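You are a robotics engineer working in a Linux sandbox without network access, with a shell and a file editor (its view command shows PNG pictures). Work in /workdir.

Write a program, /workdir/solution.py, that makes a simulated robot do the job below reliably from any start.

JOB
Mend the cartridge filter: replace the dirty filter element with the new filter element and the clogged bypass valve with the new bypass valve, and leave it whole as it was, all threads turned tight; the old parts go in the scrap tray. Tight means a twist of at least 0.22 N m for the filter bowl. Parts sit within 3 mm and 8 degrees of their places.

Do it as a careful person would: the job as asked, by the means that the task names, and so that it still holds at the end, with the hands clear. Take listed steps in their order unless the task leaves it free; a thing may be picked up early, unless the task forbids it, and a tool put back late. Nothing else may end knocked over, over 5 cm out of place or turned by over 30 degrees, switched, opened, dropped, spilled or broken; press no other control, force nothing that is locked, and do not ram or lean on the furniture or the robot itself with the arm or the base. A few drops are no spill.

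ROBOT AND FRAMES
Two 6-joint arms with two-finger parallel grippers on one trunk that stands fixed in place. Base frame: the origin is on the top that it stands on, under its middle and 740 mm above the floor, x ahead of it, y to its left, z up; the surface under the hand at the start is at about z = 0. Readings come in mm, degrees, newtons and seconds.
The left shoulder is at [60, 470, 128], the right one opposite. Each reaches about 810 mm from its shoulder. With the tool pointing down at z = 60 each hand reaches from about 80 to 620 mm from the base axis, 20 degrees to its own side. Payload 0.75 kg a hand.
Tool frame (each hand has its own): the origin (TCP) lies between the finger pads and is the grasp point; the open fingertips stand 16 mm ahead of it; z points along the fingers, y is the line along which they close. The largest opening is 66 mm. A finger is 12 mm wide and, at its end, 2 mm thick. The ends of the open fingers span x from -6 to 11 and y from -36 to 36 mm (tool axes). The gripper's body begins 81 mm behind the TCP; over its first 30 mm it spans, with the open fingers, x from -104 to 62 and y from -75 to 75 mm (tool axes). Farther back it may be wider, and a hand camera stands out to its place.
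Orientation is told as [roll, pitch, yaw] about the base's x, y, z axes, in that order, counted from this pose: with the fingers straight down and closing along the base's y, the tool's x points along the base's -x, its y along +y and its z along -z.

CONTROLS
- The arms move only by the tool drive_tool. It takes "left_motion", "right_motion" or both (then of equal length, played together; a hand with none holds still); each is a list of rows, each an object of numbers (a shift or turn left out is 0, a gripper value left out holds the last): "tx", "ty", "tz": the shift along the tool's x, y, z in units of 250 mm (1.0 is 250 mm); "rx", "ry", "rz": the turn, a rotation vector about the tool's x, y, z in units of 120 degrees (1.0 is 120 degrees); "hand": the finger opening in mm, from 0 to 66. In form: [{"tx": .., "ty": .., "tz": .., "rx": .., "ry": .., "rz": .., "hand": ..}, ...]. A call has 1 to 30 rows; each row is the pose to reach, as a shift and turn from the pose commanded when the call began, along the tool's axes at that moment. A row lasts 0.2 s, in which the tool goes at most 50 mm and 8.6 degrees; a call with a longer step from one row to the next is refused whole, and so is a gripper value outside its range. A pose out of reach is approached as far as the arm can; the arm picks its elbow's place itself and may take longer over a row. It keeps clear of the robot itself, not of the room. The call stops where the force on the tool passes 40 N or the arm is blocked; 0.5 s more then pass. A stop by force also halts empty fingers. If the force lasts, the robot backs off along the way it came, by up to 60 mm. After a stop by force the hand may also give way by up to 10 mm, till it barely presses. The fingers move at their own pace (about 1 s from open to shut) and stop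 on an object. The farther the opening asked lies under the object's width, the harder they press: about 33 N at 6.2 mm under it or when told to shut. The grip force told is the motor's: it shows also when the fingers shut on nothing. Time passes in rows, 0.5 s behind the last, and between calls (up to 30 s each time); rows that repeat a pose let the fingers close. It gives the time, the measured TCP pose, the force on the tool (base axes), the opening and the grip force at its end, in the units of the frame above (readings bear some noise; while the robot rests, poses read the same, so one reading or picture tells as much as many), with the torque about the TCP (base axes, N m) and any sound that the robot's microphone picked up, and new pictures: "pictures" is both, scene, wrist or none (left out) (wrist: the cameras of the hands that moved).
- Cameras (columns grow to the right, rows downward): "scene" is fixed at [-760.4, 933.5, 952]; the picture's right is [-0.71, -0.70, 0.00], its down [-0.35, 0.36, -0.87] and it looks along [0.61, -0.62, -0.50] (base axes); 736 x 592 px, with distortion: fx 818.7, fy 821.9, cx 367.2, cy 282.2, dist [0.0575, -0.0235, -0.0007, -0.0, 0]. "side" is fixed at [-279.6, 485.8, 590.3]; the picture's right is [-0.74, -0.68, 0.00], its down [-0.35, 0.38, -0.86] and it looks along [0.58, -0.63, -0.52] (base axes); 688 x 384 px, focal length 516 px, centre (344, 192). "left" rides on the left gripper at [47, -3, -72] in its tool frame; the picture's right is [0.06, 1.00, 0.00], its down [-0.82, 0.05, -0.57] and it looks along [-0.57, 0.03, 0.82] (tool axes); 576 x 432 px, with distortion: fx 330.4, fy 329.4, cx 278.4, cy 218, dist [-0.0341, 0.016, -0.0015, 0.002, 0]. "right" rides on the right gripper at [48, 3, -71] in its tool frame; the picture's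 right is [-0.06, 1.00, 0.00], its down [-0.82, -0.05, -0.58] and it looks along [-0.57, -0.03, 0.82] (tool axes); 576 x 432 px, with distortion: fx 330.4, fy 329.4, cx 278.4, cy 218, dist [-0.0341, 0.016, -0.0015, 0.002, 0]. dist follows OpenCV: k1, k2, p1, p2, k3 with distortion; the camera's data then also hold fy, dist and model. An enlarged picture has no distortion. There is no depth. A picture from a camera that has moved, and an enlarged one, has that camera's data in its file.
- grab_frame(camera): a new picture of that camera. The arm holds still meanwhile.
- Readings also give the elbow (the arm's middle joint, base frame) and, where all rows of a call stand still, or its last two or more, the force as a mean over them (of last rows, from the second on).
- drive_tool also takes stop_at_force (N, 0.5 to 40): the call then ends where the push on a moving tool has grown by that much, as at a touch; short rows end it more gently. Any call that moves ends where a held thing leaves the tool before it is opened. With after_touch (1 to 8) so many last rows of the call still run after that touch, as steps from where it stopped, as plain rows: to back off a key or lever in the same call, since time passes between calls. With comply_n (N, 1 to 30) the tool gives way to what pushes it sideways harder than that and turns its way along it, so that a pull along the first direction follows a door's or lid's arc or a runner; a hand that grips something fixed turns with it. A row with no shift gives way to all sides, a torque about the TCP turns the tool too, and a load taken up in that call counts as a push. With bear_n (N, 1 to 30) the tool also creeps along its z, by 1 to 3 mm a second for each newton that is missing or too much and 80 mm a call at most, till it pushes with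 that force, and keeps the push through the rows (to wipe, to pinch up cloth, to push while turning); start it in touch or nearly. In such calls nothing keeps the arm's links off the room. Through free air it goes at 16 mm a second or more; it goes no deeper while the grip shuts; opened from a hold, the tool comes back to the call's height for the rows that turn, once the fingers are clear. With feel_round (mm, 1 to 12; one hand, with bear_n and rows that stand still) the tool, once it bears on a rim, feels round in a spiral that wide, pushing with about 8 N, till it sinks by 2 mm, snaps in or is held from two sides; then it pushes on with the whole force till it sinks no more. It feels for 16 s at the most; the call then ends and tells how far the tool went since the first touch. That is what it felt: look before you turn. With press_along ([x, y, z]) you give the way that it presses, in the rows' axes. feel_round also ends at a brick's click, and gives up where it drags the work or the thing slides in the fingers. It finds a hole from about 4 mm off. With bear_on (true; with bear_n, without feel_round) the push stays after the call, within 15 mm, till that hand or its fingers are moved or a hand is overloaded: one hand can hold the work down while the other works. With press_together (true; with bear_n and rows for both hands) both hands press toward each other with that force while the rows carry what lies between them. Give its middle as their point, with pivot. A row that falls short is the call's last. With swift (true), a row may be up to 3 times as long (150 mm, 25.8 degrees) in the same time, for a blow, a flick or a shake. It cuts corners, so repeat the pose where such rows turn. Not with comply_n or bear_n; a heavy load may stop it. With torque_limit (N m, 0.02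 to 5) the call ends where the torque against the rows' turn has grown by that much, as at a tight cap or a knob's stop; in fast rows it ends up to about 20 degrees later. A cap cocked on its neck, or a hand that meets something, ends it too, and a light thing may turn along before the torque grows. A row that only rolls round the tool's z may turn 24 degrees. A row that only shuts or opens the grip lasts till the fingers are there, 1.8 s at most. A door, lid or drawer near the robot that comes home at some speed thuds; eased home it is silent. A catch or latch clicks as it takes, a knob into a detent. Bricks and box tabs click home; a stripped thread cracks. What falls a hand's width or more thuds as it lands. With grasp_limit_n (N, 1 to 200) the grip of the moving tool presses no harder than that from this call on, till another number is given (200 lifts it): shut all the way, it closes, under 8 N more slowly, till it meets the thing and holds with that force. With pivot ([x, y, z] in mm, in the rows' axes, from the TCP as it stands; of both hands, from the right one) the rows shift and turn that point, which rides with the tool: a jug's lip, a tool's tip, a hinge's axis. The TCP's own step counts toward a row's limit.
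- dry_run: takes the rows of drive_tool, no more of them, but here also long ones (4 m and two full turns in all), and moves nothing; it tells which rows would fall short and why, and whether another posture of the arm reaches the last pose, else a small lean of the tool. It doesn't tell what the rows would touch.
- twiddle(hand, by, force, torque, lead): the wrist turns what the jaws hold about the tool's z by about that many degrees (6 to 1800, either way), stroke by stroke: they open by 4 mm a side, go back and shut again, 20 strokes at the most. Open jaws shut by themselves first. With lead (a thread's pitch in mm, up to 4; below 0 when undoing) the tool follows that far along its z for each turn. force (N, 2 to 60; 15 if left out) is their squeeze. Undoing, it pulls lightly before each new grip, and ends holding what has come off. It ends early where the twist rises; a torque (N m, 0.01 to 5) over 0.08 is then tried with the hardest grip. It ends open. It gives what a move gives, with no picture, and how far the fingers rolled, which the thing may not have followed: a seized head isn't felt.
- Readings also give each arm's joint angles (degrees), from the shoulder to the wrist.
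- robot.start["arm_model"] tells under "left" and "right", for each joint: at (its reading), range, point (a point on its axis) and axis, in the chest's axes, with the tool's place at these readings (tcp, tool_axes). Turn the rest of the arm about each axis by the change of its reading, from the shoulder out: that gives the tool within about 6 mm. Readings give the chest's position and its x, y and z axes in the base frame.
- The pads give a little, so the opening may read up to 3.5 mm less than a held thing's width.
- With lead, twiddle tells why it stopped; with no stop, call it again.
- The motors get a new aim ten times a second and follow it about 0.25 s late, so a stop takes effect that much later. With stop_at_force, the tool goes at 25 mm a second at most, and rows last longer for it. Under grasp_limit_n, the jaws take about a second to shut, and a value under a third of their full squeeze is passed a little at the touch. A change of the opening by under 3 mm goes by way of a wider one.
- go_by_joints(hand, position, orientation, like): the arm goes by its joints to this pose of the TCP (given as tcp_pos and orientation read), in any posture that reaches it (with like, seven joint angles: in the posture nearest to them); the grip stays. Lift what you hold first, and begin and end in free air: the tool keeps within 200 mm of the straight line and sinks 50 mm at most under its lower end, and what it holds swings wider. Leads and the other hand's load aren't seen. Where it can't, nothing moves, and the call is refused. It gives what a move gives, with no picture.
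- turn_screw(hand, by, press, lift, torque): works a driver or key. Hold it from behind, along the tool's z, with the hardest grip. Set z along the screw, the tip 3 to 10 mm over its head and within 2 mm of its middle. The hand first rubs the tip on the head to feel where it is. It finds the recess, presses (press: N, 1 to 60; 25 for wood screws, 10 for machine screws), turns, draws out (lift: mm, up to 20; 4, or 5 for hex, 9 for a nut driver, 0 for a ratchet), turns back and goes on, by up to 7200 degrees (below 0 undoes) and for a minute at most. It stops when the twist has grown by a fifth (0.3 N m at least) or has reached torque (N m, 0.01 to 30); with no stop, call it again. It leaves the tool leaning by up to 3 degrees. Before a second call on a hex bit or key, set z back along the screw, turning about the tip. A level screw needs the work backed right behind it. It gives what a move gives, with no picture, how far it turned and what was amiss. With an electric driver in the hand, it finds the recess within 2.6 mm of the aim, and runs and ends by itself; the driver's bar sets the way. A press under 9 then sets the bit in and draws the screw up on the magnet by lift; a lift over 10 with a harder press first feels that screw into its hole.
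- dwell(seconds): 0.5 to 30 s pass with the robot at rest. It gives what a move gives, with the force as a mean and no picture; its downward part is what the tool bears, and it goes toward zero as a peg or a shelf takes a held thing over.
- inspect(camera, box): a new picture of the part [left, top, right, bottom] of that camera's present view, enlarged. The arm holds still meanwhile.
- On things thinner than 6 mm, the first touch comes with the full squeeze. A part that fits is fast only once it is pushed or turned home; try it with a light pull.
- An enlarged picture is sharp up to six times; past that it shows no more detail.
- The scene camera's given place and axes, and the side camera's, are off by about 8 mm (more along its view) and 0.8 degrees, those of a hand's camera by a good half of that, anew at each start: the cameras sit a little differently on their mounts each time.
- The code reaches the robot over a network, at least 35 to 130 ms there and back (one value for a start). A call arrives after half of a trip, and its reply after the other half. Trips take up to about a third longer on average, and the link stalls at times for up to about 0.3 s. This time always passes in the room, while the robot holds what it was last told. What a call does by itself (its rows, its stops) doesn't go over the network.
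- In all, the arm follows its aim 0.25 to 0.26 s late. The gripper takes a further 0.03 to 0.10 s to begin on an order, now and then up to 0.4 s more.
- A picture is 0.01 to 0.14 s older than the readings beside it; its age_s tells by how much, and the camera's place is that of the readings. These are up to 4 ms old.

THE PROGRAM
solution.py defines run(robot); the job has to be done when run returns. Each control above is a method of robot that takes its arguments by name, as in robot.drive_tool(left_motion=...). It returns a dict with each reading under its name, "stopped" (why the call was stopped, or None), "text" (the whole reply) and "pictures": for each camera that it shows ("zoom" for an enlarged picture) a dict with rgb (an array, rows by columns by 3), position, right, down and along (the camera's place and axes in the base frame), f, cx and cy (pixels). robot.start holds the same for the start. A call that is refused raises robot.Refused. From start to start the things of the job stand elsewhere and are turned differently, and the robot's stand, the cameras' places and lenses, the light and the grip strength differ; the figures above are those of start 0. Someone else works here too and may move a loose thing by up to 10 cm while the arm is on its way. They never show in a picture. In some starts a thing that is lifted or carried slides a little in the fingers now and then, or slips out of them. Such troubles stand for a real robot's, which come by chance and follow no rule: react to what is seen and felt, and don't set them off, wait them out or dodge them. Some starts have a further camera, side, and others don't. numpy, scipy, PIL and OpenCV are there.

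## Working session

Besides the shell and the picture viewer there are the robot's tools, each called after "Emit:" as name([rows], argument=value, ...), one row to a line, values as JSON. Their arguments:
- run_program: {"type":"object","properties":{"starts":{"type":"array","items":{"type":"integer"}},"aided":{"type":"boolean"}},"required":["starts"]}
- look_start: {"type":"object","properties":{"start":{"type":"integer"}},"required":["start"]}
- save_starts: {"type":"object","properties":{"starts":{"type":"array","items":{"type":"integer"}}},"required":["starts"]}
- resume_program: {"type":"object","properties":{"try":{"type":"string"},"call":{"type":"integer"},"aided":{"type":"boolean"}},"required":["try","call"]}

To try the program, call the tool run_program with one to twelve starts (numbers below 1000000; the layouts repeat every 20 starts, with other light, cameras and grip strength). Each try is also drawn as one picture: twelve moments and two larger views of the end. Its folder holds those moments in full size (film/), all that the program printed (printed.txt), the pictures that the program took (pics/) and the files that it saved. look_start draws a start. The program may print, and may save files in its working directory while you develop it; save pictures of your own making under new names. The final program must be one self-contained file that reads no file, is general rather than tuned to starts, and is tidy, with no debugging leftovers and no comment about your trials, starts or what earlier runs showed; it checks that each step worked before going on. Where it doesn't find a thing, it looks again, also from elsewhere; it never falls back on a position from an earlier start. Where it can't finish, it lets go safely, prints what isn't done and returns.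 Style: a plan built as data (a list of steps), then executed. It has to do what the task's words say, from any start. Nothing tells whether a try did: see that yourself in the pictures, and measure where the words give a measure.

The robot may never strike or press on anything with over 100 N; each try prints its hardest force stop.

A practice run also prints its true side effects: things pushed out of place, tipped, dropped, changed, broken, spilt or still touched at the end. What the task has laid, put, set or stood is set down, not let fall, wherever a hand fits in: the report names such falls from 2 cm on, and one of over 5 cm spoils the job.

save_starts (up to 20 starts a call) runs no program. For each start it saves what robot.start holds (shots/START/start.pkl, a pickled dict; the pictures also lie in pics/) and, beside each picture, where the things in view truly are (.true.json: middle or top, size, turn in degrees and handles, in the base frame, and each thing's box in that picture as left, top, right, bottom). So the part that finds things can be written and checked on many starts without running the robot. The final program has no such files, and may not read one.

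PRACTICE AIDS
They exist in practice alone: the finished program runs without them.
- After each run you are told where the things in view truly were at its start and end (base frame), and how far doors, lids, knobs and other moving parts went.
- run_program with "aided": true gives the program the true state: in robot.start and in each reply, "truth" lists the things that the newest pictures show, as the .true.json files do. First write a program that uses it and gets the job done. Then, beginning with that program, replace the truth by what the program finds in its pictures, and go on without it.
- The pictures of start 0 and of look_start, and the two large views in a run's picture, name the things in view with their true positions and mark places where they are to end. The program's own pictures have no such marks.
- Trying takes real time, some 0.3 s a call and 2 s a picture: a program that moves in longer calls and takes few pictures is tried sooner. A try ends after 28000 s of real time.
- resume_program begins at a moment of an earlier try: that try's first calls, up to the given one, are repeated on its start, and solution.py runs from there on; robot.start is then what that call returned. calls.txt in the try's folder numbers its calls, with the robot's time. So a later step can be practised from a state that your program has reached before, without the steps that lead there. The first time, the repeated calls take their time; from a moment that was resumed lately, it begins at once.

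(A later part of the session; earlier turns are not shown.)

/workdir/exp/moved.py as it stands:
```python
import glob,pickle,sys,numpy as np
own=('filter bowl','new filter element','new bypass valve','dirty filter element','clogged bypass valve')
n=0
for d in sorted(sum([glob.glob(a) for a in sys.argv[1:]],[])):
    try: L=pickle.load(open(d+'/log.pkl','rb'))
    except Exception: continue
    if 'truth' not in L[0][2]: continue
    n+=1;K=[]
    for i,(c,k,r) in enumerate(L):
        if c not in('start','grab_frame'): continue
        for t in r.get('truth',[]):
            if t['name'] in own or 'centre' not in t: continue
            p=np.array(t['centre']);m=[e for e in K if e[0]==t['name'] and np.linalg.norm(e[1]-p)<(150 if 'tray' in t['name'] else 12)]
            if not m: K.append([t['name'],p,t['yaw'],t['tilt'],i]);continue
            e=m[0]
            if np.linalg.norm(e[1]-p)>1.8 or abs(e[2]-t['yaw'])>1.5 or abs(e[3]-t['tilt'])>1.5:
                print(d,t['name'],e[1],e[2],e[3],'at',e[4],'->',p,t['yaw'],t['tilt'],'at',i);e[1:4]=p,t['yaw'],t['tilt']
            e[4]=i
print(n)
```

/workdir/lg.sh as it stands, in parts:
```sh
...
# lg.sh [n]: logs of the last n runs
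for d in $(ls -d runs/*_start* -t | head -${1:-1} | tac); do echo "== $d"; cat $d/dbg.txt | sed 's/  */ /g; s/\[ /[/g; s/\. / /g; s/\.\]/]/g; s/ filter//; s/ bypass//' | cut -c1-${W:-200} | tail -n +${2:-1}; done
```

Emit:
run_program(starts=[5040,5041,5042,5043,5045,5047,5049,5052,5056,5058], aided=true)

```text
start 5040: the program ran to its end; ended at 1289 s after 425 calls; force stops 0; side effects: none; picture: runs/042_start5040/film.png
truly, at the start (base frame, mm): new filter element middle [409.0, 33.0, 31.0], turned 11.0 degrees; new bypass valve middle [205.0, -206.0, 15.0], turned 15.0 degrees; filter bowl middle [315.0, 38.0, 78.0], turned -90.0 degrees; scrap tray top [325.0, 183.0, 4.0], turned -90.0 degrees; tall wing nut middle [254.0, 316.0, 62.0], turned -90.0 degrees; scrap tray middle [325.0, 183.0, 15.0], turned -90.0 degrees; pushrod middle [326.0, 311.0, 39.0], turned -90.0 degrees; pushrod middle [326.0, 351.0, 39.0], turned -90.0 degrees; long-shafted drive gear middle [322.0, -271.0, 39.0], turned -90.0 degrees; oil filler cap middle [254.0, 371.0, 30.0], turned -90.0 degrees; bronze bush middle [258.0, -271.0, 15.0], turned -90.0 degrees; pushrod middle [326.0, 391.0, 39.0], turned -90.0 degrees; tall wing nut middle [254.0, 426.0, 62.0], turned -90.0 degrees; pushrod middle [326.0, 431.0, 39.0], turned -90.0 degrees; black idler gear middle [322.0, -343.0, 31.0], turned -90.0 degrees; bronze bush middle [258.0, -343.0, 15.0], turned -90.0 degrees
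truly, at the end (base frame, mm): new filter element middle [430.0, -50.0, 31.0], turned 45.0 degrees; new bypass valve middle [205.0, -206.0, 15.0], turned 15.0 degrees; filter bowl middle [126.0, 114.0, 52.0], turned 0.0 degrees; dirty filter element middle [368.0, 184.0, 35.0], turned -165.0 degrees; clogged bypass valve middle [276.0, 192.0, 19.0], turned -36.0 degrees; scrap tray top [325.0, 183.0, 4.0], turned -90.0 degrees; tall wing nut middle [254.0, 426.0, 62.0], turned -90.0 degrees; tall wing nut middle [254.0, 316.0, 62.0], turned -90.0 degrees; pushrod middle [326.0, 431.0, 39.0], turned -90.0 degrees; pushrod middle [326.0, 391.0, 39.0], turned -90.0 degrees; oil filler cap middle [254.0, 371.0, 30.0], turned -90.0 degrees; pushrod middle [326.0, 351.0, 39.0], turned -90.0 degrees; black idler gear middle [322.0, -343.0, 31.0], turned -90.0 degrees; bronze bush middle [258.0, -343.0, 15.0], turned -90.0 degrees; pushrod middle [326.0, 311.0, 39.0], turned -90.0 degrees; long-shafted drive gear middle [322.0, -271.0, 39.0], turned -90.0 degrees
Stopped: the new filter element has turned too far in the fingers. Not done: fit the new filter element; fit the new bypass valve; put the filter bowl back; screw the filter bowl tight; see that the clogged bypass valve is still in the tray; see that the dirty filter element is still in the tray.
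Could not set down what is still held: the right hand fell short.

start 5041: the program ran to its end; ended at 1026 s after 451 calls; force stops 0; side effects: none; picture: runs/042_start5041/film.png
truly, at the start (base frame, mm): new filter element middle [373.0, 94.0, 31.0], turned -133.0 degrees; new bypass valve middle [162.0, 92.0, 15.0], turned 138.0 degrees; filter bowl middle [265.0, 138.0, 78.0], turned -90.0 degrees; scrap tray top [275.0, 282.0, 4.0], turned -90.0 degrees; cover screw middle [270.0, -560.0, 24.0], turned -90.0 degrees; tall wing nut middle [204.0, 415.0, 62.0], turned -90.0 degrees; knurled relief cap middle [390.0, -457.0, 19.0], turned -90.0 degrees; cover screw middle [270.0, -598.0, 24.0], turned -90.0 degrees; dowel pin middle [210.0, -560.0, 25.0], turned -90.0 degrees; pushrod middle [276.0, 410.0, 39.0], turned -90.0 degrees; dowel pin middle [210.0, -598.0, 25.0], turned -90.0 degrees; cover screw middle [270.0, -636.0, 24.0], turned -90.0 degrees; scrap tray middle [275.0, 282.0, 15.0], turned -90.0 degrees; pushrod middle [276.0, 450.0, 39.0], turned -90.0 degrees; green cross screwdriver middle [385.0, -613.0, 15.0], turned -90.0 degrees; pump cover middle [390.0, -348.0, 6.0], turned -90.0 degrees
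truly, at the end (base frame, mm): new filter element middle [265.0, 137.0, 57.0], turned -140.0 degrees; new bypass valve middle [266.0, 137.0, 92.0], turned 64.0 degrees; filter bowl middle [265.0, 138.0, 78.0], turned 59.0 degrees; dirty filter element middle [241.0, 283.0, 35.0], turned -57.0 degrees; clogged bypass valve middle [325.0, 293.0, 19.0], turned -43.0 degrees; scrap tray top [275.0, 282.0, 4.0], turned -90.0 degrees; tall wing nut middle [204.0, 415.0, 62.0], turned -90.0 degrees; tall wing nut middle [204.0, 525.0, 62.0], turned -90.0 degrees; pushrod middle [276.0, 450.0, 39.0], turned -90.0 degrees; pushrod middle [276.0, 410.0, 39.0], turned -90.0 degrees; pushrod middle [276.0, 490.0, 39.0], turned -90.0 degrees; pushrod middle [276.0, 530.0, 39.0], turned -90.0 degrees; oil filler cap middle [204.0, 471.0, 30.0], turned -90.0 degrees; cover screw middle [270.0, -560.0, 24.0], turned -90.0 degrees; dowel pin middle [210.0, -560.0, 25.0], turned -90.0 degrees; clear rocker cover middle [400.0, 517.0, 43.0], turned -90.0 degrees

start 5042: the program ran to its end; ended at 1247 s after 451 calls; force stops 0; side effects: none; picture: runs/042_start5042/film.png
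truly, at the start (base frame, mm): new filter element middle [404.0, -71.0, 31.0], turned 166.0 degrees; new bypass valve middle [162.0, -249.0, 15.0], turned -158.0 degrees; filter bowl middle [315.0, -62.0, 78.0], turned -90.0 degrees; scrap tray top [325.0, 83.0, 4.0], turned -90.0 degrees; tall wing nut middle [254.0, 216.0, 62.0], turned -90.0 degrees; scrap tray middle [325.0, 83.0, 15.0], turned -90.0 degrees; long-shafted drive gear middle [322.0, -371.0, 39.0], turned -90.0 degrees; bronze bush middle [258.0, -371.0, 15.0], turned -90.0 degrees; pushrod middle [326.0, 211.0, 39.0], turned -90.0 degrees; black idler gear middle [322.0, -443.0, 31.0], turned -90.0 degrees; pushrod middle [326.0, 251.0, 39.0], turned -90.0 degrees; bronze bush middle [258.0, -443.0, 15.0], turned -90.0 degrees; gear housing middle [440.0, -402.0, 9.0], turned -90.0 degrees; oil filler cap middle [254.0, 271.0, 30.0], turned -90.0 degrees; pushrod middle [326.0, 291.0, 39.0], turned -90.0 degrees; tall wing nut middle [254.0, 326.0, 62.0], turned -90.0 degrees
truly, at the end (base frame, mm): new filter element middle [315.0, -62.0, 57.0], turned -168.0 degrees; new bypass valve middle [315.0, -62.0, 92.0], turned 89.0 degrees; filter bowl middle [125.0, 98.0, 36.0], turned -63.0 degrees; dirty filter element middle [369.0, 84.0, 35.0], turned -93.0 degrees; clogged bypass valve middle [277.0, 94.0, 19.0], turned 95.0 degrees; scrap tray top [325.0, 84.0, 4.0], turned -91.0 degrees; tall wing nut middle [254.0, 326.0, 62.0], turned -90.0 degrees; black idler gear middle [322.0, -443.0, 31.0], turned -90.0 degrees; bronze bush middle [258.0, -443.0, 15.0], turned -90.0 degrees; long-shafted drive gear middle [322.0, -371.0, 39.0], turned -90.0 degrees; pushrod middle [326.0, 331.0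, 39.0], turned -90.0 degrees; bronze bush middle [258.0, -371.0, 15.0], turned -90.0 degrees; pushrod middle [326.0, 291.0, 39.0], turned -90.0 degrees; oil filler cap middle [254.0, 271.0, 30.0], turned -90.0 degrees; tall wing nut middle [254.0, 216.0, 62.0], turned -90.0 degrees; blue breather middle [403.0, 495.0, 16.0], turned -90.0 degrees
Stopped: no hand can take the filter bowl from where it is to where it has to go. Not done: put the filter bowl back; screw the filter bowl tight; see that the clogged bypass valve is still in the tray; see that the dirty filter element is still in the tray.

start 5043: the program ran to its end; ended at 1531 s after 657 calls; force stops 0; side effects: none; picture: runs/042_start5043/film.png
truly, at the start (base frame, mm): new filter element middle [235.0, -144.0, 31.0], turned -97.0 degrees; new bypass valve middle [343.0, -141.0, 15.0], turned 53.0 degrees; filter bowl middle [315.0, 88.0, 78.0], turned -90.0 degrees; scrap tray top [325.0, 232.0, 4.0], turned -90.0 degrees; long-shafted drive gear middle [322.0, -221.0, 39.0], turned -90.0 degrees; bronze bush middle [258.0, -221.0, 15.0], turned -90.0 degrees; scrap tray middle [325.0, 232.0, 15.0], turned -90.0 degrees; tall wing nut middle [254.0, 365.0, 62.0], turned -90.0 degrees; black idler gear middle [322.0, -293.0, 31.0], turned -90.0 degrees; bronze bush middle [258.0, -293.0, 15.0], turned -90.0 degrees; pushrod middle [326.0, 360.0, 39.0], turned -90.0 degrees; gear housing middle [440.0, -252.0, 9.0], turned -90.0 degrees; pushrod middle [326.0, 400.0, 39.0], turned -90.0 degrees; cartridge filter leaflet middle [594.0, 115.0, 133.0], turned -80.0 degrees; oil filler cap middle [254.0, 421.0, 30.0], turned -90.0 degrees; pushrod middle [326.0, 440.0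, 39.0], turned -90.0 degrees
truly, at the end (base frame, mm): new filter element middle [315.0, 87.0, 57.0], turned -29.0 degrees; filter bowl middle [315.0, 87.0, 78.0], turned -99.0 degrees; dirty filter element middle [289.0, 228.0, 35.0], turned -83.0 degrees; clogged bypass valve middle [375.0, 247.0, 19.0], turned -139.0 degrees; scrap tray top [325.0, 233.0, 4.0], turned -90.0 degrees; tall wing nut middle [254.0, 475.0, 62.0], turned -90.0 degrees; tall wing nut middle [254.0, 365.0, 62.0], turned -90.0 degrees; oil filler cap middle [254.0, 421.0, 30.0], turned -90.0 degrees; pushrod middle [326.0, 440.0, 39.0], turned -90.0 degrees; pushrod middle [326.0, 480.0, 39.0], turned -90.0 degrees; pushrod middle [326.0, 400.0, 39.0], turned -90.0 degrees; pushrod middle [326.0, 360.0, 39.0], turned -90.0 degrees; black idler gear middle [322.0, -293.0, 31.0], turned -90.0 degrees; bronze bush middle [258.0, -293.0, 15.0], turned -90.0 degrees; dowel pin middle [260.0, -610.0, 25.0], turned -90.0 degrees; cover screw middle [320.0, -610.0, 24.0], turned -90.0 degrees

start 5045: the program ran to its end; ended at 1238 s after 467 calls; force stops 0; side effects: scrap tray was pushed out of place; picture: runs/042_start5045/film.png
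truly, at the start (base frame, mm): new filter element middle [387.0, -286.0, 26.0], turned 22.0 degrees; new bypass valve middle [208.0, -75.0, 15.0], turned -32.0 degrees; filter bowl middle [315.0, -62.0, 78.0], turned -90.0 degrees; scrap tray top [325.0, 82.0, 4.0], turned -90.0 degrees; blue breather middle [403.0, 494.0, 16.0], turned -90.0 degrees; pushrod guide middle [455.0, 494.0, 5.0], turned -90.0 degrees; tall wing nut middle [254.0, 325.0, 62.0], turned -90.0 degrees; pushrod guide middle [499.0, 494.0, 5.0], turned -90.0 degrees; clear rocker cover middle [450.0, 317.0, 43.0], turned -90.0 degrees; valve gear leaflet middle [624.0, 493.0, 133.0], turned -90.0 degrees; pushrod middle [326.0, 290.0, 39.0], turned -90.0 degrees; long-shafted drive gear middle [322.0, -371.0, 39.0], turned -90.0 degrees; pushrod middle [326.0, 250.0, 39.0], turned -90.0 degrees; bronze bush middle [258.0, -371.0, 15.0], turned -90.0 degrees; oil filler cap middle [254.0, 271.0, 30.0], turned -90.0 degrees; tall wing nut middle [254.0, 215.0, 62.0], turned -90.0 degrees
truly, at the end (base frame, mm): new filter element middle [428.0, -91.0, 27.0], turned 119.0 degrees; new bypass valve middle [208.0, -75.0, 15.0], turned -32.0 degrees; filter bowl middle [40.0, -181.0, 52.0], turned 60.0 degrees; dirty filter element middle [195.0, 51.0, 35.0], turned -60.0 degrees; clogged bypass valve middle [254.0, 112.0, 19.0], turned 136.0 degrees; scrap tray top [224.0, 74.0, 4.0], turned 131.0 degrees; tall wing nut middle [254.0, 325.0, 62.0], turned -90.0 degrees; black idler gear middle [322.0, -443.0, 31.0], turned -90.0 degrees; bronze bush middle [258.0, -443.0, 15.0], turned -90.0 degrees; long-shafted drive gear middle [322.0, -371.0, 39.0], turned -90.0 degrees; bronze bush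 middle [258.0, -371.0, 15.0], turned -90.0 degrees; blue breather middle [403.0, 494.0, 16.0], turned -90.0 degrees; oil filler cap middle [254.0, 271.0, 30.0], turned -90.0 degrees; tall wing nut middle [254.0, 215.0, 62.0], turned -90.0 degrees; gear housing middle [440.0, -402.0, 9.0], turned -90.0 degrees; clear rocker cover middle [450.0, 317.0, 43.0], turned -90.0 degrees
Stopped: the new filter element doesn't go into its seat. Not done: fit the new filter element; fit the new bypass valve; put the filter bowl back; screw the filter bowl tight; see that the clogged bypass valve is still in the tray; see that the dirty filter element is still in the tray.

start 5047: the program ran to its end; ended at 1055 s after 460 calls; force stops 0; side effects: none; picture: runs/042_start5047/film.png
truly, at the start (base frame, mm): new filter element middle [253.0, -192.0, 31.0], turned -157.0 degrees; new bypass valve middle [209.0, 13.0, 15.0], turned -53.0 degrees; filter bowl middle [315.0, 38.0, 78.0], turned -90.0 degrees; scrap tray top [325.0, 183.0, 4.0], turned -90.0 degrees; scrap tray middle [325.0, 183.0, 15.0], turned -90.0 degrees; tall wing nut middle [254.0, 316.0, 62.0], turned -90.0 degrees; pushrod middle [326.0, 311.0, 39.0], turned -90.0 degrees; long-shafted drive gear middle [322.0, -271.0, 39.0], turned -90.0 degrees; pushrod middle [326.0, 351.0, 39.0], turned -90.0 degrees; bronze bush middle [258.0, -271.0, 15.0], turned -90.0 degrees; cartridge filter leaflet middle [585.0, 63.0, 133.0], turned -87.0 degrees; oil filler cap middle [254.0, 371.0, 30.0], turned -90.0 degrees; pushrod middle [326.0, 391.0, 39.0], turned -90.0 degrees; tall wing nut middle [254.0, 426.0, 62.0], turned -90.0 degrees; black idler gear middle [322.0, -343.0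, 31.0], turned -90.0 degrees; bronze bush middle [258.0, -343.0, 15.0], turned -90.0 degrees
truly, at the end (base frame, mm): new filter element middle [315.0, 37.0, 57.0], turned 44.0 degrees; new bypass valve middle [316.0, 37.0, 92.0], turned -121.0 degrees; filter bowl middle [315.0, 38.0, 78.0], turned 56.0 degrees; dirty filter element middle [304.0, 203.0, 31.0], turned -180.0 degrees; clogged bypass valve middle [376.0, 193.0, 19.0], turned -47.0 degrees; scrap tray top [325.0, 183.0, 4.0], turned -90.0 degrees; tall wing nut middle [254.0, 426.0, 62.0], turned -90.0 degrees; tall wing nut middle [254.0, 316.0, 62.0], turned -90.0 degrees; pushrod middle [326.0, 431.0, 39.0], turned -90.0 degrees; pushrod middle [326.0, 391.0, 39.0], turned -90.0 degrees; oil filler cap middle [254.0, 371.0, 30.0], turned -90.0 degrees; pushrod middle [326.0, 351.0, 39.0], turned -90.0 degrees; bronze bush middle [258.0, -343.0, 15.0], turned -90.0 degrees; black idler gear middle [322.0, -343.0, 31.0], turned -90.0 degrees; pushrod middle [326.0, 311.0, 39.0], turned -90.0 degrees; clear rocker cover middle [450.0, 418.0, 43.0], turned -90.0 degrees

start 5049: the program ran to its end; ended at 460 s after 169 calls; force stops 0; side effects: none; picture: runs/042_start5049/film.png
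truly, at the start (base frame, mm): new filter element middle [181.0, -136.0, 31.0], turned -108.0 degrees; new bypass valve middle [412.0, -87.0, 15.0], turned 3.0 degrees; filter bowl middle [315.0, 38.0, 78.0], turned -90.0 degrees; scrap tray top [325.0, 183.0, 4.0], turned -90.0 degrees; tall wing nut middle [254.0, 316.0, 62.0], turned -90.0 degrees; scrap tray middle [325.0, 183.0, 15.0], turned -90.0 degrees; pushrod middle [326.0, 311.0, 39.0], turned -90.0 degrees; pushrod middle [326.0, 351.0, 39.0], turned -90.0 degrees; oil filler cap middle [254.0, 371.0, 30.0], turned -90.0 degrees; long-shafted drive gear middle [322.0, -271.0, 39.0], turned -90.0 degrees; pushrod middle [326.0, 391.0, 39.0], turned -90.0 degrees; bronze bush middle [258.0, -271.0, 15.0], turned -90.0 degrees; tall wing nut middle [254.0, 426.0, 62.0], turned -90.0 degrees; cartridge filter leaflet middle [567.0, 67.0, 133.0], turned -97.0 degrees; pushrod middle [326.0, 431.0, 39.0], turned -90.0 degrees; black idler gear middle [322.0, -343.0, 31.0], turned -90.0 degrees
truly, at the end (base frame, mm): new filter element middle [180.0, -150.0, 31.0], turned -99.0 degrees; new bypass valve middle [412.0, -87.0, 15.0], turned 3.0 degrees; filter bowl middle [148.0, -88.0, 35.0], turned 89.0 degrees; dirty filter element middle [315.0, 38.0, 57.0], turned -90.0 degrees; clogged bypass valve middle [315.0, 38.0, 92.0], turned -90.0 degrees; scrap tray top [325.0, 183.0, 4.0], turned -90.0 degrees; tall wing nut middle [254.0, 426.0, 62.0], turned -90.0 degrees; tall wing nut middle [254.0, 316.0, 62.0], turned -90.0 degrees; pushrod middle [326.0, 431.0, 39.0], turned -90.0 degrees; pushrod middle [326.0, 391.0, 39.0], turned -90.0 degrees; oil filler cap middle [254.0, 371.0, 30.0],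 turned -90.0 degrees; pushrod middle [326.0, 351.0, 39.0], turned -90.0 degrees; bronze bush middle [258.0, -343.0, 15.0], turned -90.0 degrees; black idler gear middle [322.0, -343.0, 31.0], turned -90.0 degrees; pushrod middle [326.0, 311.0, 39.0], turned -90.0 degrees; clear rocker cover middle [450.0, 418.0, 43.0], turned -90.0 degrees
Stopped: no hand can take the filter bowl from where it is to where it has to go. Not done: stand the filter bowl on the bench; put the clogged bypass valve in the scrap tray; put the dirty filter element in the scrap tray; fit the new filter element; fit the new bypass valve; put the filter bowl back; screw the filter bowl tight; see that the clogged bypass valve is still in the tray; see that the dirty filter element is still in the tray.

start 5052: the program ran to its end; ended at 1147 s after 498 calls; force stops 0; side effects: none; picture: runs/042_start5052/film.png
truly, at the start (base frame, mm): new filter element middle [204.0, -133.0, 31.0], turned -1.0 degrees; new bypass valve middle [450.0, -122.0, 15.0], turned 64.0 degrees; filter bowl middle [315.0, 38.0, 78.0], turned -90.0 degrees; scrap tray top [325.0, 183.0, 4.0], turned -90.0 degrees; scrap tray middle [325.0, 183.0, 15.0], turned -90.0 degrees; tall wing nut middle [254.0, 316.0, 62.0], turned -90.0 degrees; pushrod middle [326.0, 311.0, 39.0], turned -90.0 degrees; pushrod middle [326.0, 351.0, 39.0], turned -90.0 degrees; long-shafted drive gear middle [322.0, -271.0, 39.0], turned -90.0 degrees; bronze bush middle [258.0, -271.0, 15.0], turned -90.0 degrees; oil filler cap middle [254.0, 371.0, 30.0], turned -90.0 degrees; pushrod middle [326.0, 391.0, 39.0], turned -90.0 degrees; tall wing nut middle [254.0, 426.0, 62.0], turned -90.0 degrees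; cartridge filter leaflet middle [596.0, 22.0, 133.0], turned -91.0 degrees; black idler gear middle [322.0, -343.0, 31.0], turned -90.0 degrees; bronze bush middle [258.0, -343.0, 15.0], turned -90.0 degrees
truly, at the end (base frame, mm): new filter element middle [315.0, 38.0, 57.0], turned 16.0 degrees; new bypass valve middle [315.0, 38.0, 92.0], turned 104.0 degrees; filter bowl middle [315.0, 38.0, 78.0], turned 73.0 degrees; dirty filter element middle [288.0, 179.0, 35.0], turned -88.0 degrees; clogged bypass valve middle [374.0, 192.0, 19.0], turned -32.0 degrees; scrap tray top [325.0, 183.0, 4.0], turned -90.0 degrees; tall wing nut middle [254.0, 426.0, 62.0], turned -90.0 degrees; tall wing nut middle [254.0, 316.0, 62.0], turned -90.0 degrees; pushrod middle [326.0, 431.0, 39.0], turned -90.0 degrees; pushrod middle [326.0, 391.0, 39.0], turned -90.0 degrees; oil filler cap middle [254.0, 371.0, 30.0], turned -90.0 degrees; pushrod middle [326.0, 351.0, 39.0], turned -90.0 degrees; black idler gear middle [322.0, -343.0, 31.0], turned -90.0 degrees; bronze bush middle [258.0, -343.0, 15.0], turned -90.0 degrees; pushrod middle [326.0, 311.0, 39.0], turned -90.0 degrees; long-shafted drive gear middle [322.0, -271.0, 39.0], turned -90.0 degrees

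start 5056: the program ran to its end; ended at 6020 s after 1020 calls; force stops 0; side effects: filter bowl on the floor; picture: runs/042_start5056/film.png
truly, at the start (base frame, mm): new filter element middle [383.0, -235.0, 31.0], turned 36.0 degrees; new bypass valve middle [408.0, -85.0, 15.0], turned 60.0 degrees; filter bowl middle [315.0, -12.0, 78.0], turned -90.0 degrees; scrap tray top [325.0, 132.0, 4.0], turned -90.0 degrees; scrap tray middle [325.0, 132.0, 15.0], turned -90.0 degrees; long-shafted drive gear middle [322.0, -321.0, 39.0], turned -90.0 degrees; tall wing nut middle [254.0, 265.0, 62.0], turned -90.0 degrees; bronze bush middle [258.0, -321.0, 15.0], turned -90.0 degrees; pushrod middle [326.0, 260.0, 39.0], turned -90.0 degrees; black idler gear middle [322.0, -393.0, 31.0], turned -90.0 degrees; cartridge filter leaflet middle [567.0, 21.0, 133.0], turned -90.0 degrees; bronze bush middle [258.0, -393.0, 15.0], turned -90.0 degrees; pushrod middle [326.0, 300.0, 39.0], turned -90.0 degrees; gear housing middle [440.0, -352.0, 9.0], turned -90.0 degrees; oil filler cap middle [254.0, 321.0, 30.0], turned -90.0 degrees; pushrod middle [326.0, 340.0, 39.0], turned -90.0 degrees
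truly, at the end (base frame, mm): new filter element middle [315.0, -12.0, 57.0], turned 14.0 degrees; new bypass valve middle [316.0, -12.0, 92.0], turned -49.0 degrees; filter bowl middle [-131.0, 83.0, -704.0], turned 13.0 degrees; dirty filter element middle [290.0, 129.0, 35.0], turned -95.0 degrees; clogged bypass valve middle [375.0, 141.0, 19.0], turned -33.0 degrees; scrap tray top [325.0, 132.0, 4.0], turned -90.0 degrees; tall wing nut middle [254.0, 375.0, 62.0], turned -90.0 degrees; pushrod middle [326.0, 380.0, 39.0], turned -90.0 degrees; black idler gear middle [322.0, -393.0, 31.0], turned -90.0 degrees; bronze bush middle [258.0, -393.0, 15.0], turned -90.0 degrees; pushrod middle [326.0, 340.0, 39.0], turned -90.0 degrees; tall wing nut middle [254.0, 265.0, 62.0], turned -90.0 degrees; oil filler cap middle [254.0, 321.0, 30.0], turned -90.0 degrees; long-shafted drive gear middle [322.0, -321.0, 39.0], turned -90.0 degrees; pushrod middle [326.0, 300.0, 39.0], turned -90.0 degrees; bronze bush middle [258.0, -321.0, 15.0], turned -90.0 degrees
Stopped: there is no clear way for the right hand. Not done: put the filter bowl back; screw the filter bowl tight; see that the clogged bypass valve is still in the tray; see that the dirty filter element is still in the tray.

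start 5058: the program ran to its end; ended at 1624 s after 527 calls; force stops 0; side effects: none; picture: runs/042_start5058/film.png
truly, at the start (base frame, mm): new filter element middle [211.0, -63.0, 31.0], turned -84.0 degrees; new bypass valve middle [403.0, -11.0, 15.0], turned -85.0 degrees; filter bowl middle [315.0, -62.0, 78.0], turned -90.0 degrees; scrap tray top [325.0, 83.0, 4.0], turned -90.0 degrees; tall wing nut middle [254.0, 216.0, 62.0], turned -90.0 degrees; scrap tray middle [325.0, 83.0, 15.0], turned -90.0 degrees; pushrod middle [326.0, 211.0, 39.0], turned -90.0 degrees; pushrod middle [326.0, 251.0, 39.0], turned -90.0 degrees; oil filler cap middle [254.0, 271.0, 30.0], turned -90.0 degrees; long-shafted drive gear middle [322.0, -371.0, 39.0], turned -90.0 degrees; pushrod middle [326.0, 291.0, 39.0], turned -90.0 degrees; cartridge filter leaflet middle [596.0, -20.0, 133.0], turned -90.0 degrees; tall wing nut middle [254.0, 326.0, 62.0], turned -90.0 degrees; bronze bush middle [258.0, -371.0, 15.0], turned -90.0 degrees; pushrod middle [326.0, 331.0, 39.0], turned -90.0 degrees; gear housing middle [440.0, -402.0, 9.0], turned -90.0 degrees
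truly, at the end (base frame, mm): new filter element middle [315.0, -62.0, 57.0], turned -105.0 degrees; new bypass valve middle [315.0, -63.0, 92.0], turned 159.0 degrees; filter bowl middle [315.0, -62.0, 78.0], turned 102.0 degrees; dirty filter element middle [284.0, 86.0, 35.0], turned -103.0 degrees; clogged bypass valve middle [367.0, 97.0, 19.0], turned -83.0 degrees; scrap tray top [325.0, 83.0, 4.0], turned -90.0 degrees; tall wing nut middle [254.0, 326.0, 62.0], turned -90.0 degrees; black idler gear middle [322.0, -443.0, 31.0], turned -90.0 degrees; bronze bush middle [258.0, -443.0, 15.0], turned -90.0 degrees; long-shafted drive gear middle [322.0, -371.0, 39.0], turned -90.0 degrees; bronze bush middle [258.0, -371.0, 15.0], turned -90.0 degrees; pushrod middle [326.0, 291.0, 39.0], turned -90.0 degrees; oil filler cap middle [254.0, 271.0, 30.0], turned -90.0 degrees; tall wing nut middle [254.0, 216.0, 62.0], turned -90.0 degrees; blue breather middle [403.0, 495.0, 16.0], turned -90.0 degrees; pushrod middle [326.0, 251.0, 39.0], turned -90.0 degrees
```

```bash
cd /workdir; for s in 5040 5045; do echo == $s; grep -v "search" runs/042_start$s/dbg.txt | sed 's/  */ /g; s/<module>.*attempt., //' | awk '/STEP bring..\(.new filter/{n++} /new filter element.,\)/{k++} k>=2' | cut -c1-210 | head -42; done
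```

```text
== 5040
[327] STEP bring ('new filter element',) t 1040.9 real 1826
[337] examine new filter element left True [0.96] best 0.96 [115.7 -79.8 31. ] tilt 0 ERR [0.7 0.2 0. ] truetilt 0
[337] examine new filter element left True [0.96] best 0.96 [115.7 -79.8 31. ] tilt 0 ERR [0.7 0.2 0. ] truetilt 0
[337] leg new filter element right -15 [115. -81. 51.5] z[ 7.4 12.8] -> [-0.7 -1.2 77.5] z[ 7.4 12.8] Seat 26.0
[351] pinch [115.6 -80.1 51.2] z[ 7.5 13. ] 52.8 seen 0.97 [3.3 3.5 0.5]
[355] FORCED DROP new filter element at [ 58.9 -36.5 154.8]
[355] TROUBLE the held thing left the tool (forced) ['attempt', 'bring', 'insert', '_hv', 'hover', 'travel', 'go']
[364] examine new filter element right True [0.9] best 0.9 [ 85.1 -51.5 36.3] tilt 14 ERR [0.1 0.5 0.3] truetilt 14
[364] examine new filter element right True [0.9] best 0.9 [ 85.1 -51.5 36.3] tilt 14 ERR [0.1 0.5 0.3] truetilt 14
[364] leg new filter element right -15 [ 88.6 -52. 56.6] z[1.1 3.8] -> [-0.7 -1.2 77.5] z[ 7.4 12.8] Seat 26.0
[375] pinch [ 88.2 -52. 58.5] z[1.7 3.8] 52.8 seen 0.97 [-1.6 -1.3 0.8]
[380] hold [ 33.6 -0.4 -8.6 0.3 -28.2 0.1] [ 9.9 15.6 109.6] tilt 28 ERR [-2.1 -1.4 4.6] truetilt 27 was [-12.1 -17.6 16.7] truetilt 27
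[380] TROUBLE the new filter element has turned too far in the fingers [''bring', 'insert']
[381] leg new filter element right -15 False -> [-0.7 -1.2 77.5] z[ 7.4 12.8] Seat 26.0
[385] hold [ 1.1 0. -0.4 0. -0.6 -0. ] [ -3.2 -6.7 123.1] tilt 15 ERR [-3.2 -2.7 3.1] truetilt 20 was [-3.7 -3.5 3.2] truetilt 20
[385] TROUBLE the new filter element has turned too far in the fingers [''bring', 'insert']
[385] leg new filter element right -15 False -> [-0.7 -1.2 77.5] z[ 7.4 12.8] Seat 26.0
[387] hold [ 1.7 -0.1 -0.4 0.1 -1.3 0. ] [ -2.8 -6.2 119.5] tilt 15 ERR [-1.8 -2.2 2.5] truetilt 19 was [-2.5 -3. 2.7] truetilt 19
[387] TROUBLE the new filter element has turned too far in the fingers [''bring', 'insert']
[387] leg new filter element right -15 False -> [-0.7 -1.2 77.5] z[ 7.4 12.8] Seat 26.0
[389] hold [ 0.4 0.1 -0.2 -0.1 -0.3 0. ] [ -2.4 -5.7 115.2] tilt 16 ERR [-2.4 -1.7 2.2] truetilt 20 was [-2.4 -2. 2.3] truetilt 20
[389] TROUBLE the new filter element has turned too far in the fingers [''bring', 'insert']
[389] leg new filter element right -15 False -> [-0.7 -1.2 77.5] z[ 7.4 12.8] Seat 26.0
[393] hold [ 0.1 0. -0. -0. -0.3 0. ] [ -5.6 -8.3 124.1] tilt 16 ERR [-1.6 -2.3 3.1] truetilt 20 was [-1.5 -2.3 3.2] truetilt 20
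[393] TROUBLE the new filter element has turned too far in the fingers [''bring', 'insert']
[393] STEP set_load_aside () t 1194.9 real 2024
[393] leg new filter element right -15 False -> [128.8 -70.7 51.5] z[12.8 7.4] Surface 0
[396] hold [-0.6 0.1 -1.8 -0.2 0.7 0. ] [125. -75. 71.] tilt 16 ERR [-1. -0. 3.] truetilt 15 was [-1. -0.5 4.7] truetilt 15
[397] TROUBLE the right hand fell short ['run', 'run', 'attempt', 'set_load_aside', 'set_down', 'go']
[398] leg new filter element right -15 False -> [129.3 -71.2 51.5] z[ 7.4 12.8] Surface 0
[400] hold [-1.1 -0.1 -0.1 0.2 1. -0. ] [124. -78.3 70.4] tilt 14 ERR [-1. -0.3 2.4] truetilt 14 was [-1. 0.3 2.7] truetilt 14
[401] TROUBLE the right hand fell short ['run', 'run', 'attempt', 'set_load_aside', 'set_down', 'go']
[402] leg new filter element right -15 False -> [129.3 -71.2 51.5] z[ 7.4 12.8] Surface 0
[404] hold [-0.7 0. -0. -0. 0.8 -0. ] [125.2 -75.2 79.2] tilt 14 ERR [-0.8 -0.2 2.2] truetilt 13 was [-0.7 -0. 2.3] truetilt 13
[405] TROUBLE the right hand fell short ['run', 'run', 'attempt', 'set_load_aside', 'set_down', 'go']
[406] leg new filter element right -15 False -> [129.3 -71.2 51.5] z[ 7.4 12.8] Surface 0
[408] hold [-0.6 0. -0. -0. 0.9 -0. ] [125.6 -74.9 70.7] tilt 13 ERR [-0.4 -0.9 1.7] truetilt 13 was [-0.3 -0.8 1.8] truetilt 13
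[409] TROUBLE the right hand fell short ['run', 'run', 'attempt', 'set_load_aside', 'set_down', 'go']
[410] leg new filter element right -15 False -> [128.8 -70.7 51.5] z[12.8 7.4] Surface 0
[412] hold [-0.1 0.4 0. -0.3 0.4 -0. ] [124.7 -75.5 78.3] tilt 12 ERR [-0.3 -0.5 2.3] truetilt 11 was [-0.1 -1.1 2.3] truetilt 11
[414] TROUBLE the right hand fell short ['run', 'run', 'attempt', 'set_load_aside', 'set_down', 'go']
[415] leg new filter element right -15 False -> [129.3 -71.2 51.5] z[ 7.4 12.8] Surface 0
== 5045
[377] STEP bring ('new filter element',) t 955.3 real 1294
[381] examine new filter element right True [0.92] best 0.92 [-143.1 -222.5 31. ] tilt 0
[381] leg new filter element right 0 [-142.6 -221.6 52. ] z[-0. -0.] -> [ 0.5 0.9 78. ] z[0. 0.] Seat 26.0
[390] pinch [-143. -221.7 51.2] z[ 0.1 -0.3] 52.6 seen 0.91 [ 0.4 1.9 -0.4]
[393] hold [-24.6 -0.2 -12.7 -0.3 27.6 0.1] [ -8.3 -9.8 105.4] tilt 28 ERR [ 0.7 4.2 -3.6] truetilt 147 was [ 5.9 13.1 12.6] truetilt 147
[398] >> drive_tool stopped in row 3 (right hand): it sank and bears again, or is held from two sides; the commanded pose is now the measured one ['the right tool went since the first touch: [-0.3, -1.2, -9.3]'
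[400] >> drive_tool stopped in row 3 (right hand): it sank and bears again, or is held from two sides; the commanded pose is now the measured one ['the right tool went since the first touch: [-0.1, -2.9, -9.8]'
[402] >> drive_tool None ['the right tool went since the first touch: [0.5, -7.4, -8.9]']
[402] TROUBLE the new filter element doesn't go into its seat [''bring', 'insert']
[403] leg new filter element right 0 False -> [ 0.5 0.9 78. ] z[0. 0.] Seat 26.0
[407] hold [-0. -0. 0. 0. 0. -0.] [ 0.1 1.5 124.5] tilt 0 ERR [ 13.1 25.5 -19.5] truetilt 103 was [ 13.1 25.5 -19.5] truetilt 103
[412] >> drive_tool None ['the right tool went since the first touch: [6.3, -3.4, -0.1]']
[412] TROUBLE the new filter element doesn't go into its seat [''bring', 'insert']
[413] leg new filter element right 0 False -> [ 0.5 0.9 78. ] z[0. 0.] Seat 26.0
[417] hold [ 0. 0. 0. 0. -0. 0.] [ 0.6 2.6 124.7] tilt 1 ERR [ 13.6 26.6 -21.3] truetilt 99 was [ 13.6 26.6 -21.3] truetilt 99
[422] >> drive_tool None ['the right tool went since the first touch: [6.7, -4.2, -0.2]']
[422] TROUBLE the new filter element doesn't go into its seat [''bring', 'insert']
[423] leg new filter element right 0 False -> [ 0. 1. 78.] z[0. 0.] Seat 26.0
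[427] hold [ 0. 0. 0. -0. 0. -0.] [ 1.1 1.7 123.1] tilt 0 ERR [ -0.9 30.7 -21.9] truetilt 98 was [ -0.9 30.7 -21.9] truetilt 98
[433] >> drive_tool None ['the right tool went since the first touch: [2.5, -6.9, -1.0]']
[433] TROUBLE the new filter element doesn't go into its seat [''bring', 'insert']
[434] leg new filter element right 0 False -> [ 0.5 0.9 78. ] z[0. 0.] Seat 26.0
[438] hold [-0. -0. -0. 0. -0. 0.] [ -0.5 -0.1 122.9] tilt 0 ERR [ 13.5 25.9 -22.1] truetilt 98 was [ 13.5 25.9 -22.1] truetilt 98
[443] >> drive_tool None ['the right tool went since the first touch: [6.3, -3.8, -0.2]']
[443] TROUBLE the new filter element doesn't go into its seat [''bring', 'insert']
[444] leg new filter element right 0 False -> [ 0.5 0.9 78. ] z[0. 0.] Seat 26.0
[448] hold [ 0. 0. 0. -0. -0. -0.] [ 0.3 2.3 123.6] tilt 1 ERR [ 13.3 26.3 -21.4] truetilt 98 was [ 13.3 26.3 -21.4] truetilt 98
[456] >> drive_tool None ['the right tool went since the first touch: [7.9, -4.7, -0.2]']
[456] TROUBLE the new filter element doesn't go into its seat [''bring', 'insert']
[456] STEP set_load_aside () t 1211.5 real 1605
[457] leg new filter element right 0 False -> [128.9 -7.5 52. ] z[0. 0.] Surface 0
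[461] hold [-0. -0. 0. -0. 0. 0.] [129.1 -6.8 78.6] tilt 0 ERR [ 24.1 15.2 -21.4] truetilt 98 was [ 24.1 15.2 -21.4] truetilt 98
[463] let_go [122. -11.8 66. ] z[23.1 13.3] [0.2 0.1 1.9] Mz -0.01 51.1
[466] STEP stand_clear () t 1232.2 real 1636
```

```bash
cd /workdir; for s in 5042 5049 5056; do echo == $s; grep -v "search" runs/042_start$s/dbg.txt | sed 's/  */ /g; s/<module>.*attempt., //' | awk '/FORCED DROP filter bowl/{k++} k>=1' | cut -c1-200 | head -7; done; tail -5 runs/042_start5056/dbg.txt | cut -c1-200;  grep TROUBLE runs/042_start5056/dbg.txt | cut -d' ' -f2- | sort | uniq -c
```

```text
== 5042
[408] FORCED DROP filter bowl at [-67.7 5.7 232.9]
[408] TROUBLE the held thing left the tool (forced) ['attempt', 'bring', 'insert', '_hv', 'hover', 'travel', 'go']
[416] examine filter bowl right False [0.13] best 0.33 [-31.2 5.1 90. ] tilt 0 ERR [ 158.8 -154.9 54. ] truetilt 94
[416] examine filter bowl right False [0.13] best 0.33 [-31.2 5.1 90. ] tilt 0 ERR [ 158.8 -154.9 54. ] truetilt 94
[433] examine filter bowl right True [0.51] best 0.61 [-190.8 160.4 35.6] tilt 94 ERR [-0.8 0.4 -0.4] truetilt 94
[433] examine filter bowl right True [0.51] best 0.61 [-190.8 160.4 35.6] tilt 94 ERR [-0.8 0.4 -0.4] truetilt 94
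[433] examine filter bowl right True [0.51] best 0.61 [-190.8 160.4 35.6] tilt 94 ERR [-0.8 0.4 -0.4] truetilt 94
== 5049
[143] FORCED DROP filter bowl at [-161.6 102.4 160.5]
[143] TROUBLE the held thing left the tool (forced) ['attempt', 'bring', 'set_down', '_hv', 'hover', 'travel', 'go']
[151] examine filter bowl left True [0.25] best 0.72 [-161.1 -125.6 35.4] tilt 94 ERR [5.9 0.4 0.4] truetilt 94
[151] examine filter bowl left True [0.25] best 0.72 [-161.1 -125.6 35.4] tilt 94 ERR [5.9 0.4 0.4] truetilt 94
[151] TROUBLE no hand can take the filter bowl from where it is to where it has to go ['run', 'run', 'attempt', 'bring', 'next_leg']
[155] examine filter bowl left True [0.7] best 0.7 [-161.3 -125.4 35.4] tilt 94 ERR [5.7 0.6 0.4] truetilt 94
[155] TROUBLE no hand can take the filter bowl from where it is to where it has to go ['run', 'run', 'attempt', 'bring', 'next_leg']
== 5056
[324] FORCED DROP filter bowl at [-33.5 -14.7 241.5]
[324] TROUBLE the held thing left the tool (forced) ['attempt', 'bring', 'insert', '_hv', 'hover', 'travel', 'go']
[325] >> drive_tool None ['heard: thud, thud, thud']
[339] examine filter bowl right False [0.29] best 0.45 [ -6. -6.1 158.8] tilt 0 ERR [ 440. -101.1 862.8] truetilt 94
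[339] examine filter bowl right False [0.29] best 0.45 [ -6. -6.1 158.8] tilt 0 ERR [ 440. -101.1 862.8] truetilt 94
[339] examine filter bowl right False [0.29] best 0.45 [ -6. -6.1 158.8] tilt 0 ERR [ 440. -101.1 862.8] truetilt 94
[349] examine filter bowl right False [0.25] best 0.45 [ -6. -6.1 158.8] tilt 0 ERR [ 440. -101.1 862.8] truetilt 94
[1012] examine filter bowl right False [0.08] best 0.47 [ -6.   -6.1 158.8] tilt 0 ERR [ 440.  -101.1  862.8] truetilt 94
[1014]   search filter bowl ['0.41 [-315.   61.   40.] 95', '0.33 [-51. 190.  72.] 94']
[1017] TROUBLE there is no clear way for the right hand ['attempt', 'bring', 'locate', 'examine', 'look_at', 'travel']
[1017] STEP set_load_aside () t 6008.6 real 13086
[1017] STEP stand_clear () t 6008.6 real 13086
      1 TROUBLE the filter bowl is nowhere to be seen ['<module>', 'run', 'run', 'attempt', 'bring', 'locate']
      2 TROUBLE the held thing left the tool (forced) ['attempt', 'bring', 'insert', '_hv', 'hover', 'travel', 'go']
      3 TROUBLE there is no clear way for the left hand ['attempt', 'bring', 'locate', 'examine', 'look_at', 'travel']
      1 TROUBLE there is no clear way for the right hand ['attempt', 'bring', 'locate', 'examine', 'look_at', 'travel']
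```

```bash
cd /workdir; python3 exp/moved.py 'runs/042_*'; grep -v "search" runs/042_start5045/dbg.txt | sed 's/  */ /g; s/<module>.*attempt., //' | awk '/STEP bring ..filter bowl/{k++} k>=1' | cut -c1-190 | head -52; cat exp/vw.py; cat exp/x5.py
```

```text
runs/042_start5045 scrap tray [325.  82.  15.] -90.0 0 at 74 -> [224.  74.  15.] 131.0 0 at 393
10
[153] STEP bring ('filter bowl',) t 370.8 real 489
[156] leg filter bowl right 0 False -> [ 112.9 -215.5 106.5] z[0. 0.] Surface 0
[160] TROUBLE something lies where the filter bowl was to stand [''bring', 'check_spot']
[160] leg filter bowl right 0 False -> [-275.5 -121.1 106.5] z[0. 0.] Surface 0
[164] hold [-1.4 -0.4 -6.6 0.3 0.9 0. ] [-275.3 -125.1 87.1] tilt 1 was [-275.6 -124.2 93.7] tilt 1
[166] let_go [-276.6 -119.8 113.1] z[0.6 1.2] [ 1.3 -1. 15.5] Mz -0.05 33.9
[175] examine filter bowl right True [0.86] best 0.86 [-275.4 -119.1 52. ] tilt 0
[175] STEP bring ('clogged bypass valve',) t 418.7 real 549
[179] examine scrap tray right True [0.42] best 0.98 [ 9.9 144.9 14.7] tilt 0
[184] examine clogged bypass valve right True [0.92] best 0.92 [ 0.8 -0.3 91.9] tilt 0
[184] leg clogged bypass valve left -15 [ 0.1 0.8 110.5] z[ 7.8 -12.6] -> [ 57.3 157.2 37.5] z[ 7.4 -12.8] Surface 4
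[199] TROUBLE the fingers missed the clogged bypass valve ['run', 'attempt', 'bring', 'pick', 'pinch']
[199] let_go [ -0.6 3.2 109. ] z[ 7.8 -11.9] [-3.6 7.5 -0.1] Mz -0.03 28.1
[206] examine scrap tray left True [0.83] best 0.83 [ 12.1 144.6 14.7] tilt 0
[210] examine clogged bypass valve left True [0.84] best 0.84 [ 0.6 1.1 91.9] tilt 0
[210] leg clogged bypass valve left -15 [ 0.3 2.5 110.5] z[ 2.7 -14.6] -> [ 58.8 156.7 37.5] z[12.8 -7.4] Surface 4
[217] pinch [ -0.4 2.5 110.6] z[ 2.7 -14.5] 20.3 seen 0.96 [-0.8 1.7 0.4]
[221] FORCED DROP clogged bypass valve at [ 29.3 50.6 164.6]
[221] TROUBLE the held thing left the tool (forced) ['attempt', 'bring', 'set_down', '_hv', 'hover', 'travel', 'go']
[225] examine scrap tray left True [0.97] best 0.97 [ 10.3 143.9 14.7] tilt 0
[230] examine clogged bypass valve left True [0.13] best 0.62 [42.1 67.4 15.3] tilt 103
[230] leg clogged bypass valve left -90 [46.4 70.2 27.2] z[-14.7 -12.2] -> [-167.1 177.7 26.4] z[ 19.6 -19.6] Surface 0
[240] pinch [46.7 70.7 28.5] z[-14.8 -12.3] 33.9 seen 0.91 [ 2.2 -2.6 3.2]
[245] hold [ 2.3 0.4 -1.6 -0.1 0.2 -0. ] [-156.8 175. 57.7] tilt 61 was [-157. 174.6 60.5] tilt 61
[247] let_go [-167.2 175.5 30. ] z[ 19.9 -20.4] [ 0. -1.2 6.8] Mz -0.02 32.0
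[260] examine scrap tray left True [0.83] best 0.83 [-92.8 135.5 14.7] tilt 0
[260] examine scrap tray left True [0.83] best 0.83 [-92.8 135.5 14.7] tilt 0
[265] examine clogged bypass valve left True [0.3] best 0.65 [-165.8 173.8 15.5] tilt 59
[265] leg clogged bypass valve left -60 [-158.8 166.4 30. ] z[ 0.5 -0.5] -> [ 59.6 122.3 31.1] z[-24.8 -43. ] Surface 0
[277] pinch [-159.1 166. 30.4] z[ 0.7 -0.3] 20.3 seen 0.78 [ 0. -1.4 -0.2]
[282] hold [ 2.1 -0.3 -0.3 0.1 0.3 0. ] [ 55.4 113. 61.3] tilt 1 was [ 56.8 114.7 61.6] tilt 0
[284] let_go [ 62.5 123.2 31.5] z[-24.7 -43.4] [0.6 0.3 3.5] Mz -0.14 20.3
[292] examine scrap tray left True [0.9] best 0.9 [-92.5 135.4 14.8] tilt 0
[297] examine clogged bypass valve left True [0.77] best 0.77 [ 57.2 116.1 14.9] tilt 0
[297] leg clogged bypass valve left 0 [ 57.3 115.1 33.5] z[0. 0.] -> [-61.5 175.1 37.5] z[0. 0.] Surface 4
[304] pinch [ 55.8 115.1 34.4] z[-0.5 0.3] 20.7 seen 0.95 [-2. 2.7 0. ]
[308] hold [ 0. -0.3 0. 0.1 -0. 0. ] [-61.7 175.4 65.4] tilt 0 was [-61.4 175.6 65.4] tilt 0
[310] let_go [-60.7 175. 38.1] z[-0. -0.3] [ 0.9 0. 11.4] Mz 0.01 20.7
[317] examine scrap tray left True [0.91] best 0.91 [-92.6 135.3 14.8] tilt 0
[321] examine clogged bypass valve left True [0.97] best 0.97 [-61.3 174.9 18.9] tilt 0
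[321] STEP bring ('dirty filter element',) t 826.5 real 1161
[325] examine scrap tray left True [0.89] best 0.89 [-92.5 135.2 14.8] tilt 0
[330] examine dirty filter element left True [0.93] best 0.93 [ 0.1 -0. 57. ] tilt 0
[330] leg dirty filter element right 0 [ 0.4 0.9 78. ] z[-0. 0.] -> [-123.5 110.9 56. ] z[0. 0.] Surface 4
[341] pinch [ 0.4 2. 77.2] z[0. 0.2] 51.5 seen 0.94 [2.3 4.7 2.5]
[342] >> drive_tool stopped in row 10 (right hand): the held thing left the tool; the commanded pose is now the measured one ['stopped in row 10 (right hand): the held thing left the tool; t
[342] TROUBLE stopped in row 10 (right hand): the held thing left the tool; the commanded pose is now the measured one ['run', 'run', 'attempt', 'bring', 'draw_out', 'go']
[346] examine scrap tray right True [0.95] best 0.95 [-91.4 136.5 14.8] tilt 0
[350] examine dirty filter element right True [0.95] best 0.95 [-0.6 0.1 57. ] tilt 0
[350] leg dirty filter element right 0 [ 0.4 0.5 78. ] z[ 0. -0.] -> [-119.5 112.9 56. ] z[0. 0.] Surface 4
[358] pinch [ 0.1 0.4 78.8] z[0.1 0. ] 53.0 seen 0.94 [-0.6 -0.8 0.1]
[363] hold [-1.2 -0.5 0.4 0.3 0.6 0. ] [-119.8 112.3 81.8] tilt 1 was [-120. 113.4 81.4] tilt 1
exec(open('exp/rp.py').read())
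for f in sorted(glob.glob('src/*.py')): exec(open(f).read())
np.set_printoptions(precision=2,suppress=True,linewidth=200)
def views(d):
    D=pickle.load(open(glob.glob(f'runs/{d}*')[0]+'/views.pkl','rb'))
    for k,e in D.items():
        v=View.__new__(View);v.__dict__.update(e['v']);v.blockers=[(finger_shape(e['gap']),e['tool'])];e['v']=v
    return D
def bodies(e,*wo): return [((HEAD if n==FILTER_HEAD and e['open'] else THINGS[n][0]).solids,p) for n,p in e['poses'].items() if p is not None and n not in wo]
def mkv(e):
    v=View.__new__(View);v.__dict__.update(e['v']);v.blockers=[(finger_shape(e['gap']),e['tool'])];return v
exec(open('exp/rp.py').read())
d=sys.argv[1];prepare(d);_TXT=open('/dev/null','w');OUT={}
def _keep(v,m):
    OUT[len(_LOG)-1]=dict(v={k:x for k,x in v.__dict__.items() if k not in('blockers','edge_maps','tones')},tool=v.blockers[0][1],gap=m.arm.gap,T={n:_true(m,n) for n in m.things},side=m.arm.side,
      poses={n:t.pose for n,t in m.things.items()},open=m.things[FILTER_HEAD].shape is HEAD)
_wrap(Workplace,'snap',None,_keep)
m=replay(d,int(sys.argv[2]));pickle.dump(OUT,open(d+'/views.pkl','wb'))
pickle.dump(dict(start=m.arm.link.robot.start,reading={k:v for k,v in m.arm.link.reading.items() if k!='pictures'},poses={n:t.pose for n,t in m.things.items()},votes=m.bench.votes.astype(np.int16),side=m.arm.side,cal=[(a.model.values,getattr(a.model,'guessed_stand',a.model.stand)) for a in m.arms]),open(f'st/{d.split("start")[1]}.pkl','wb'))
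```

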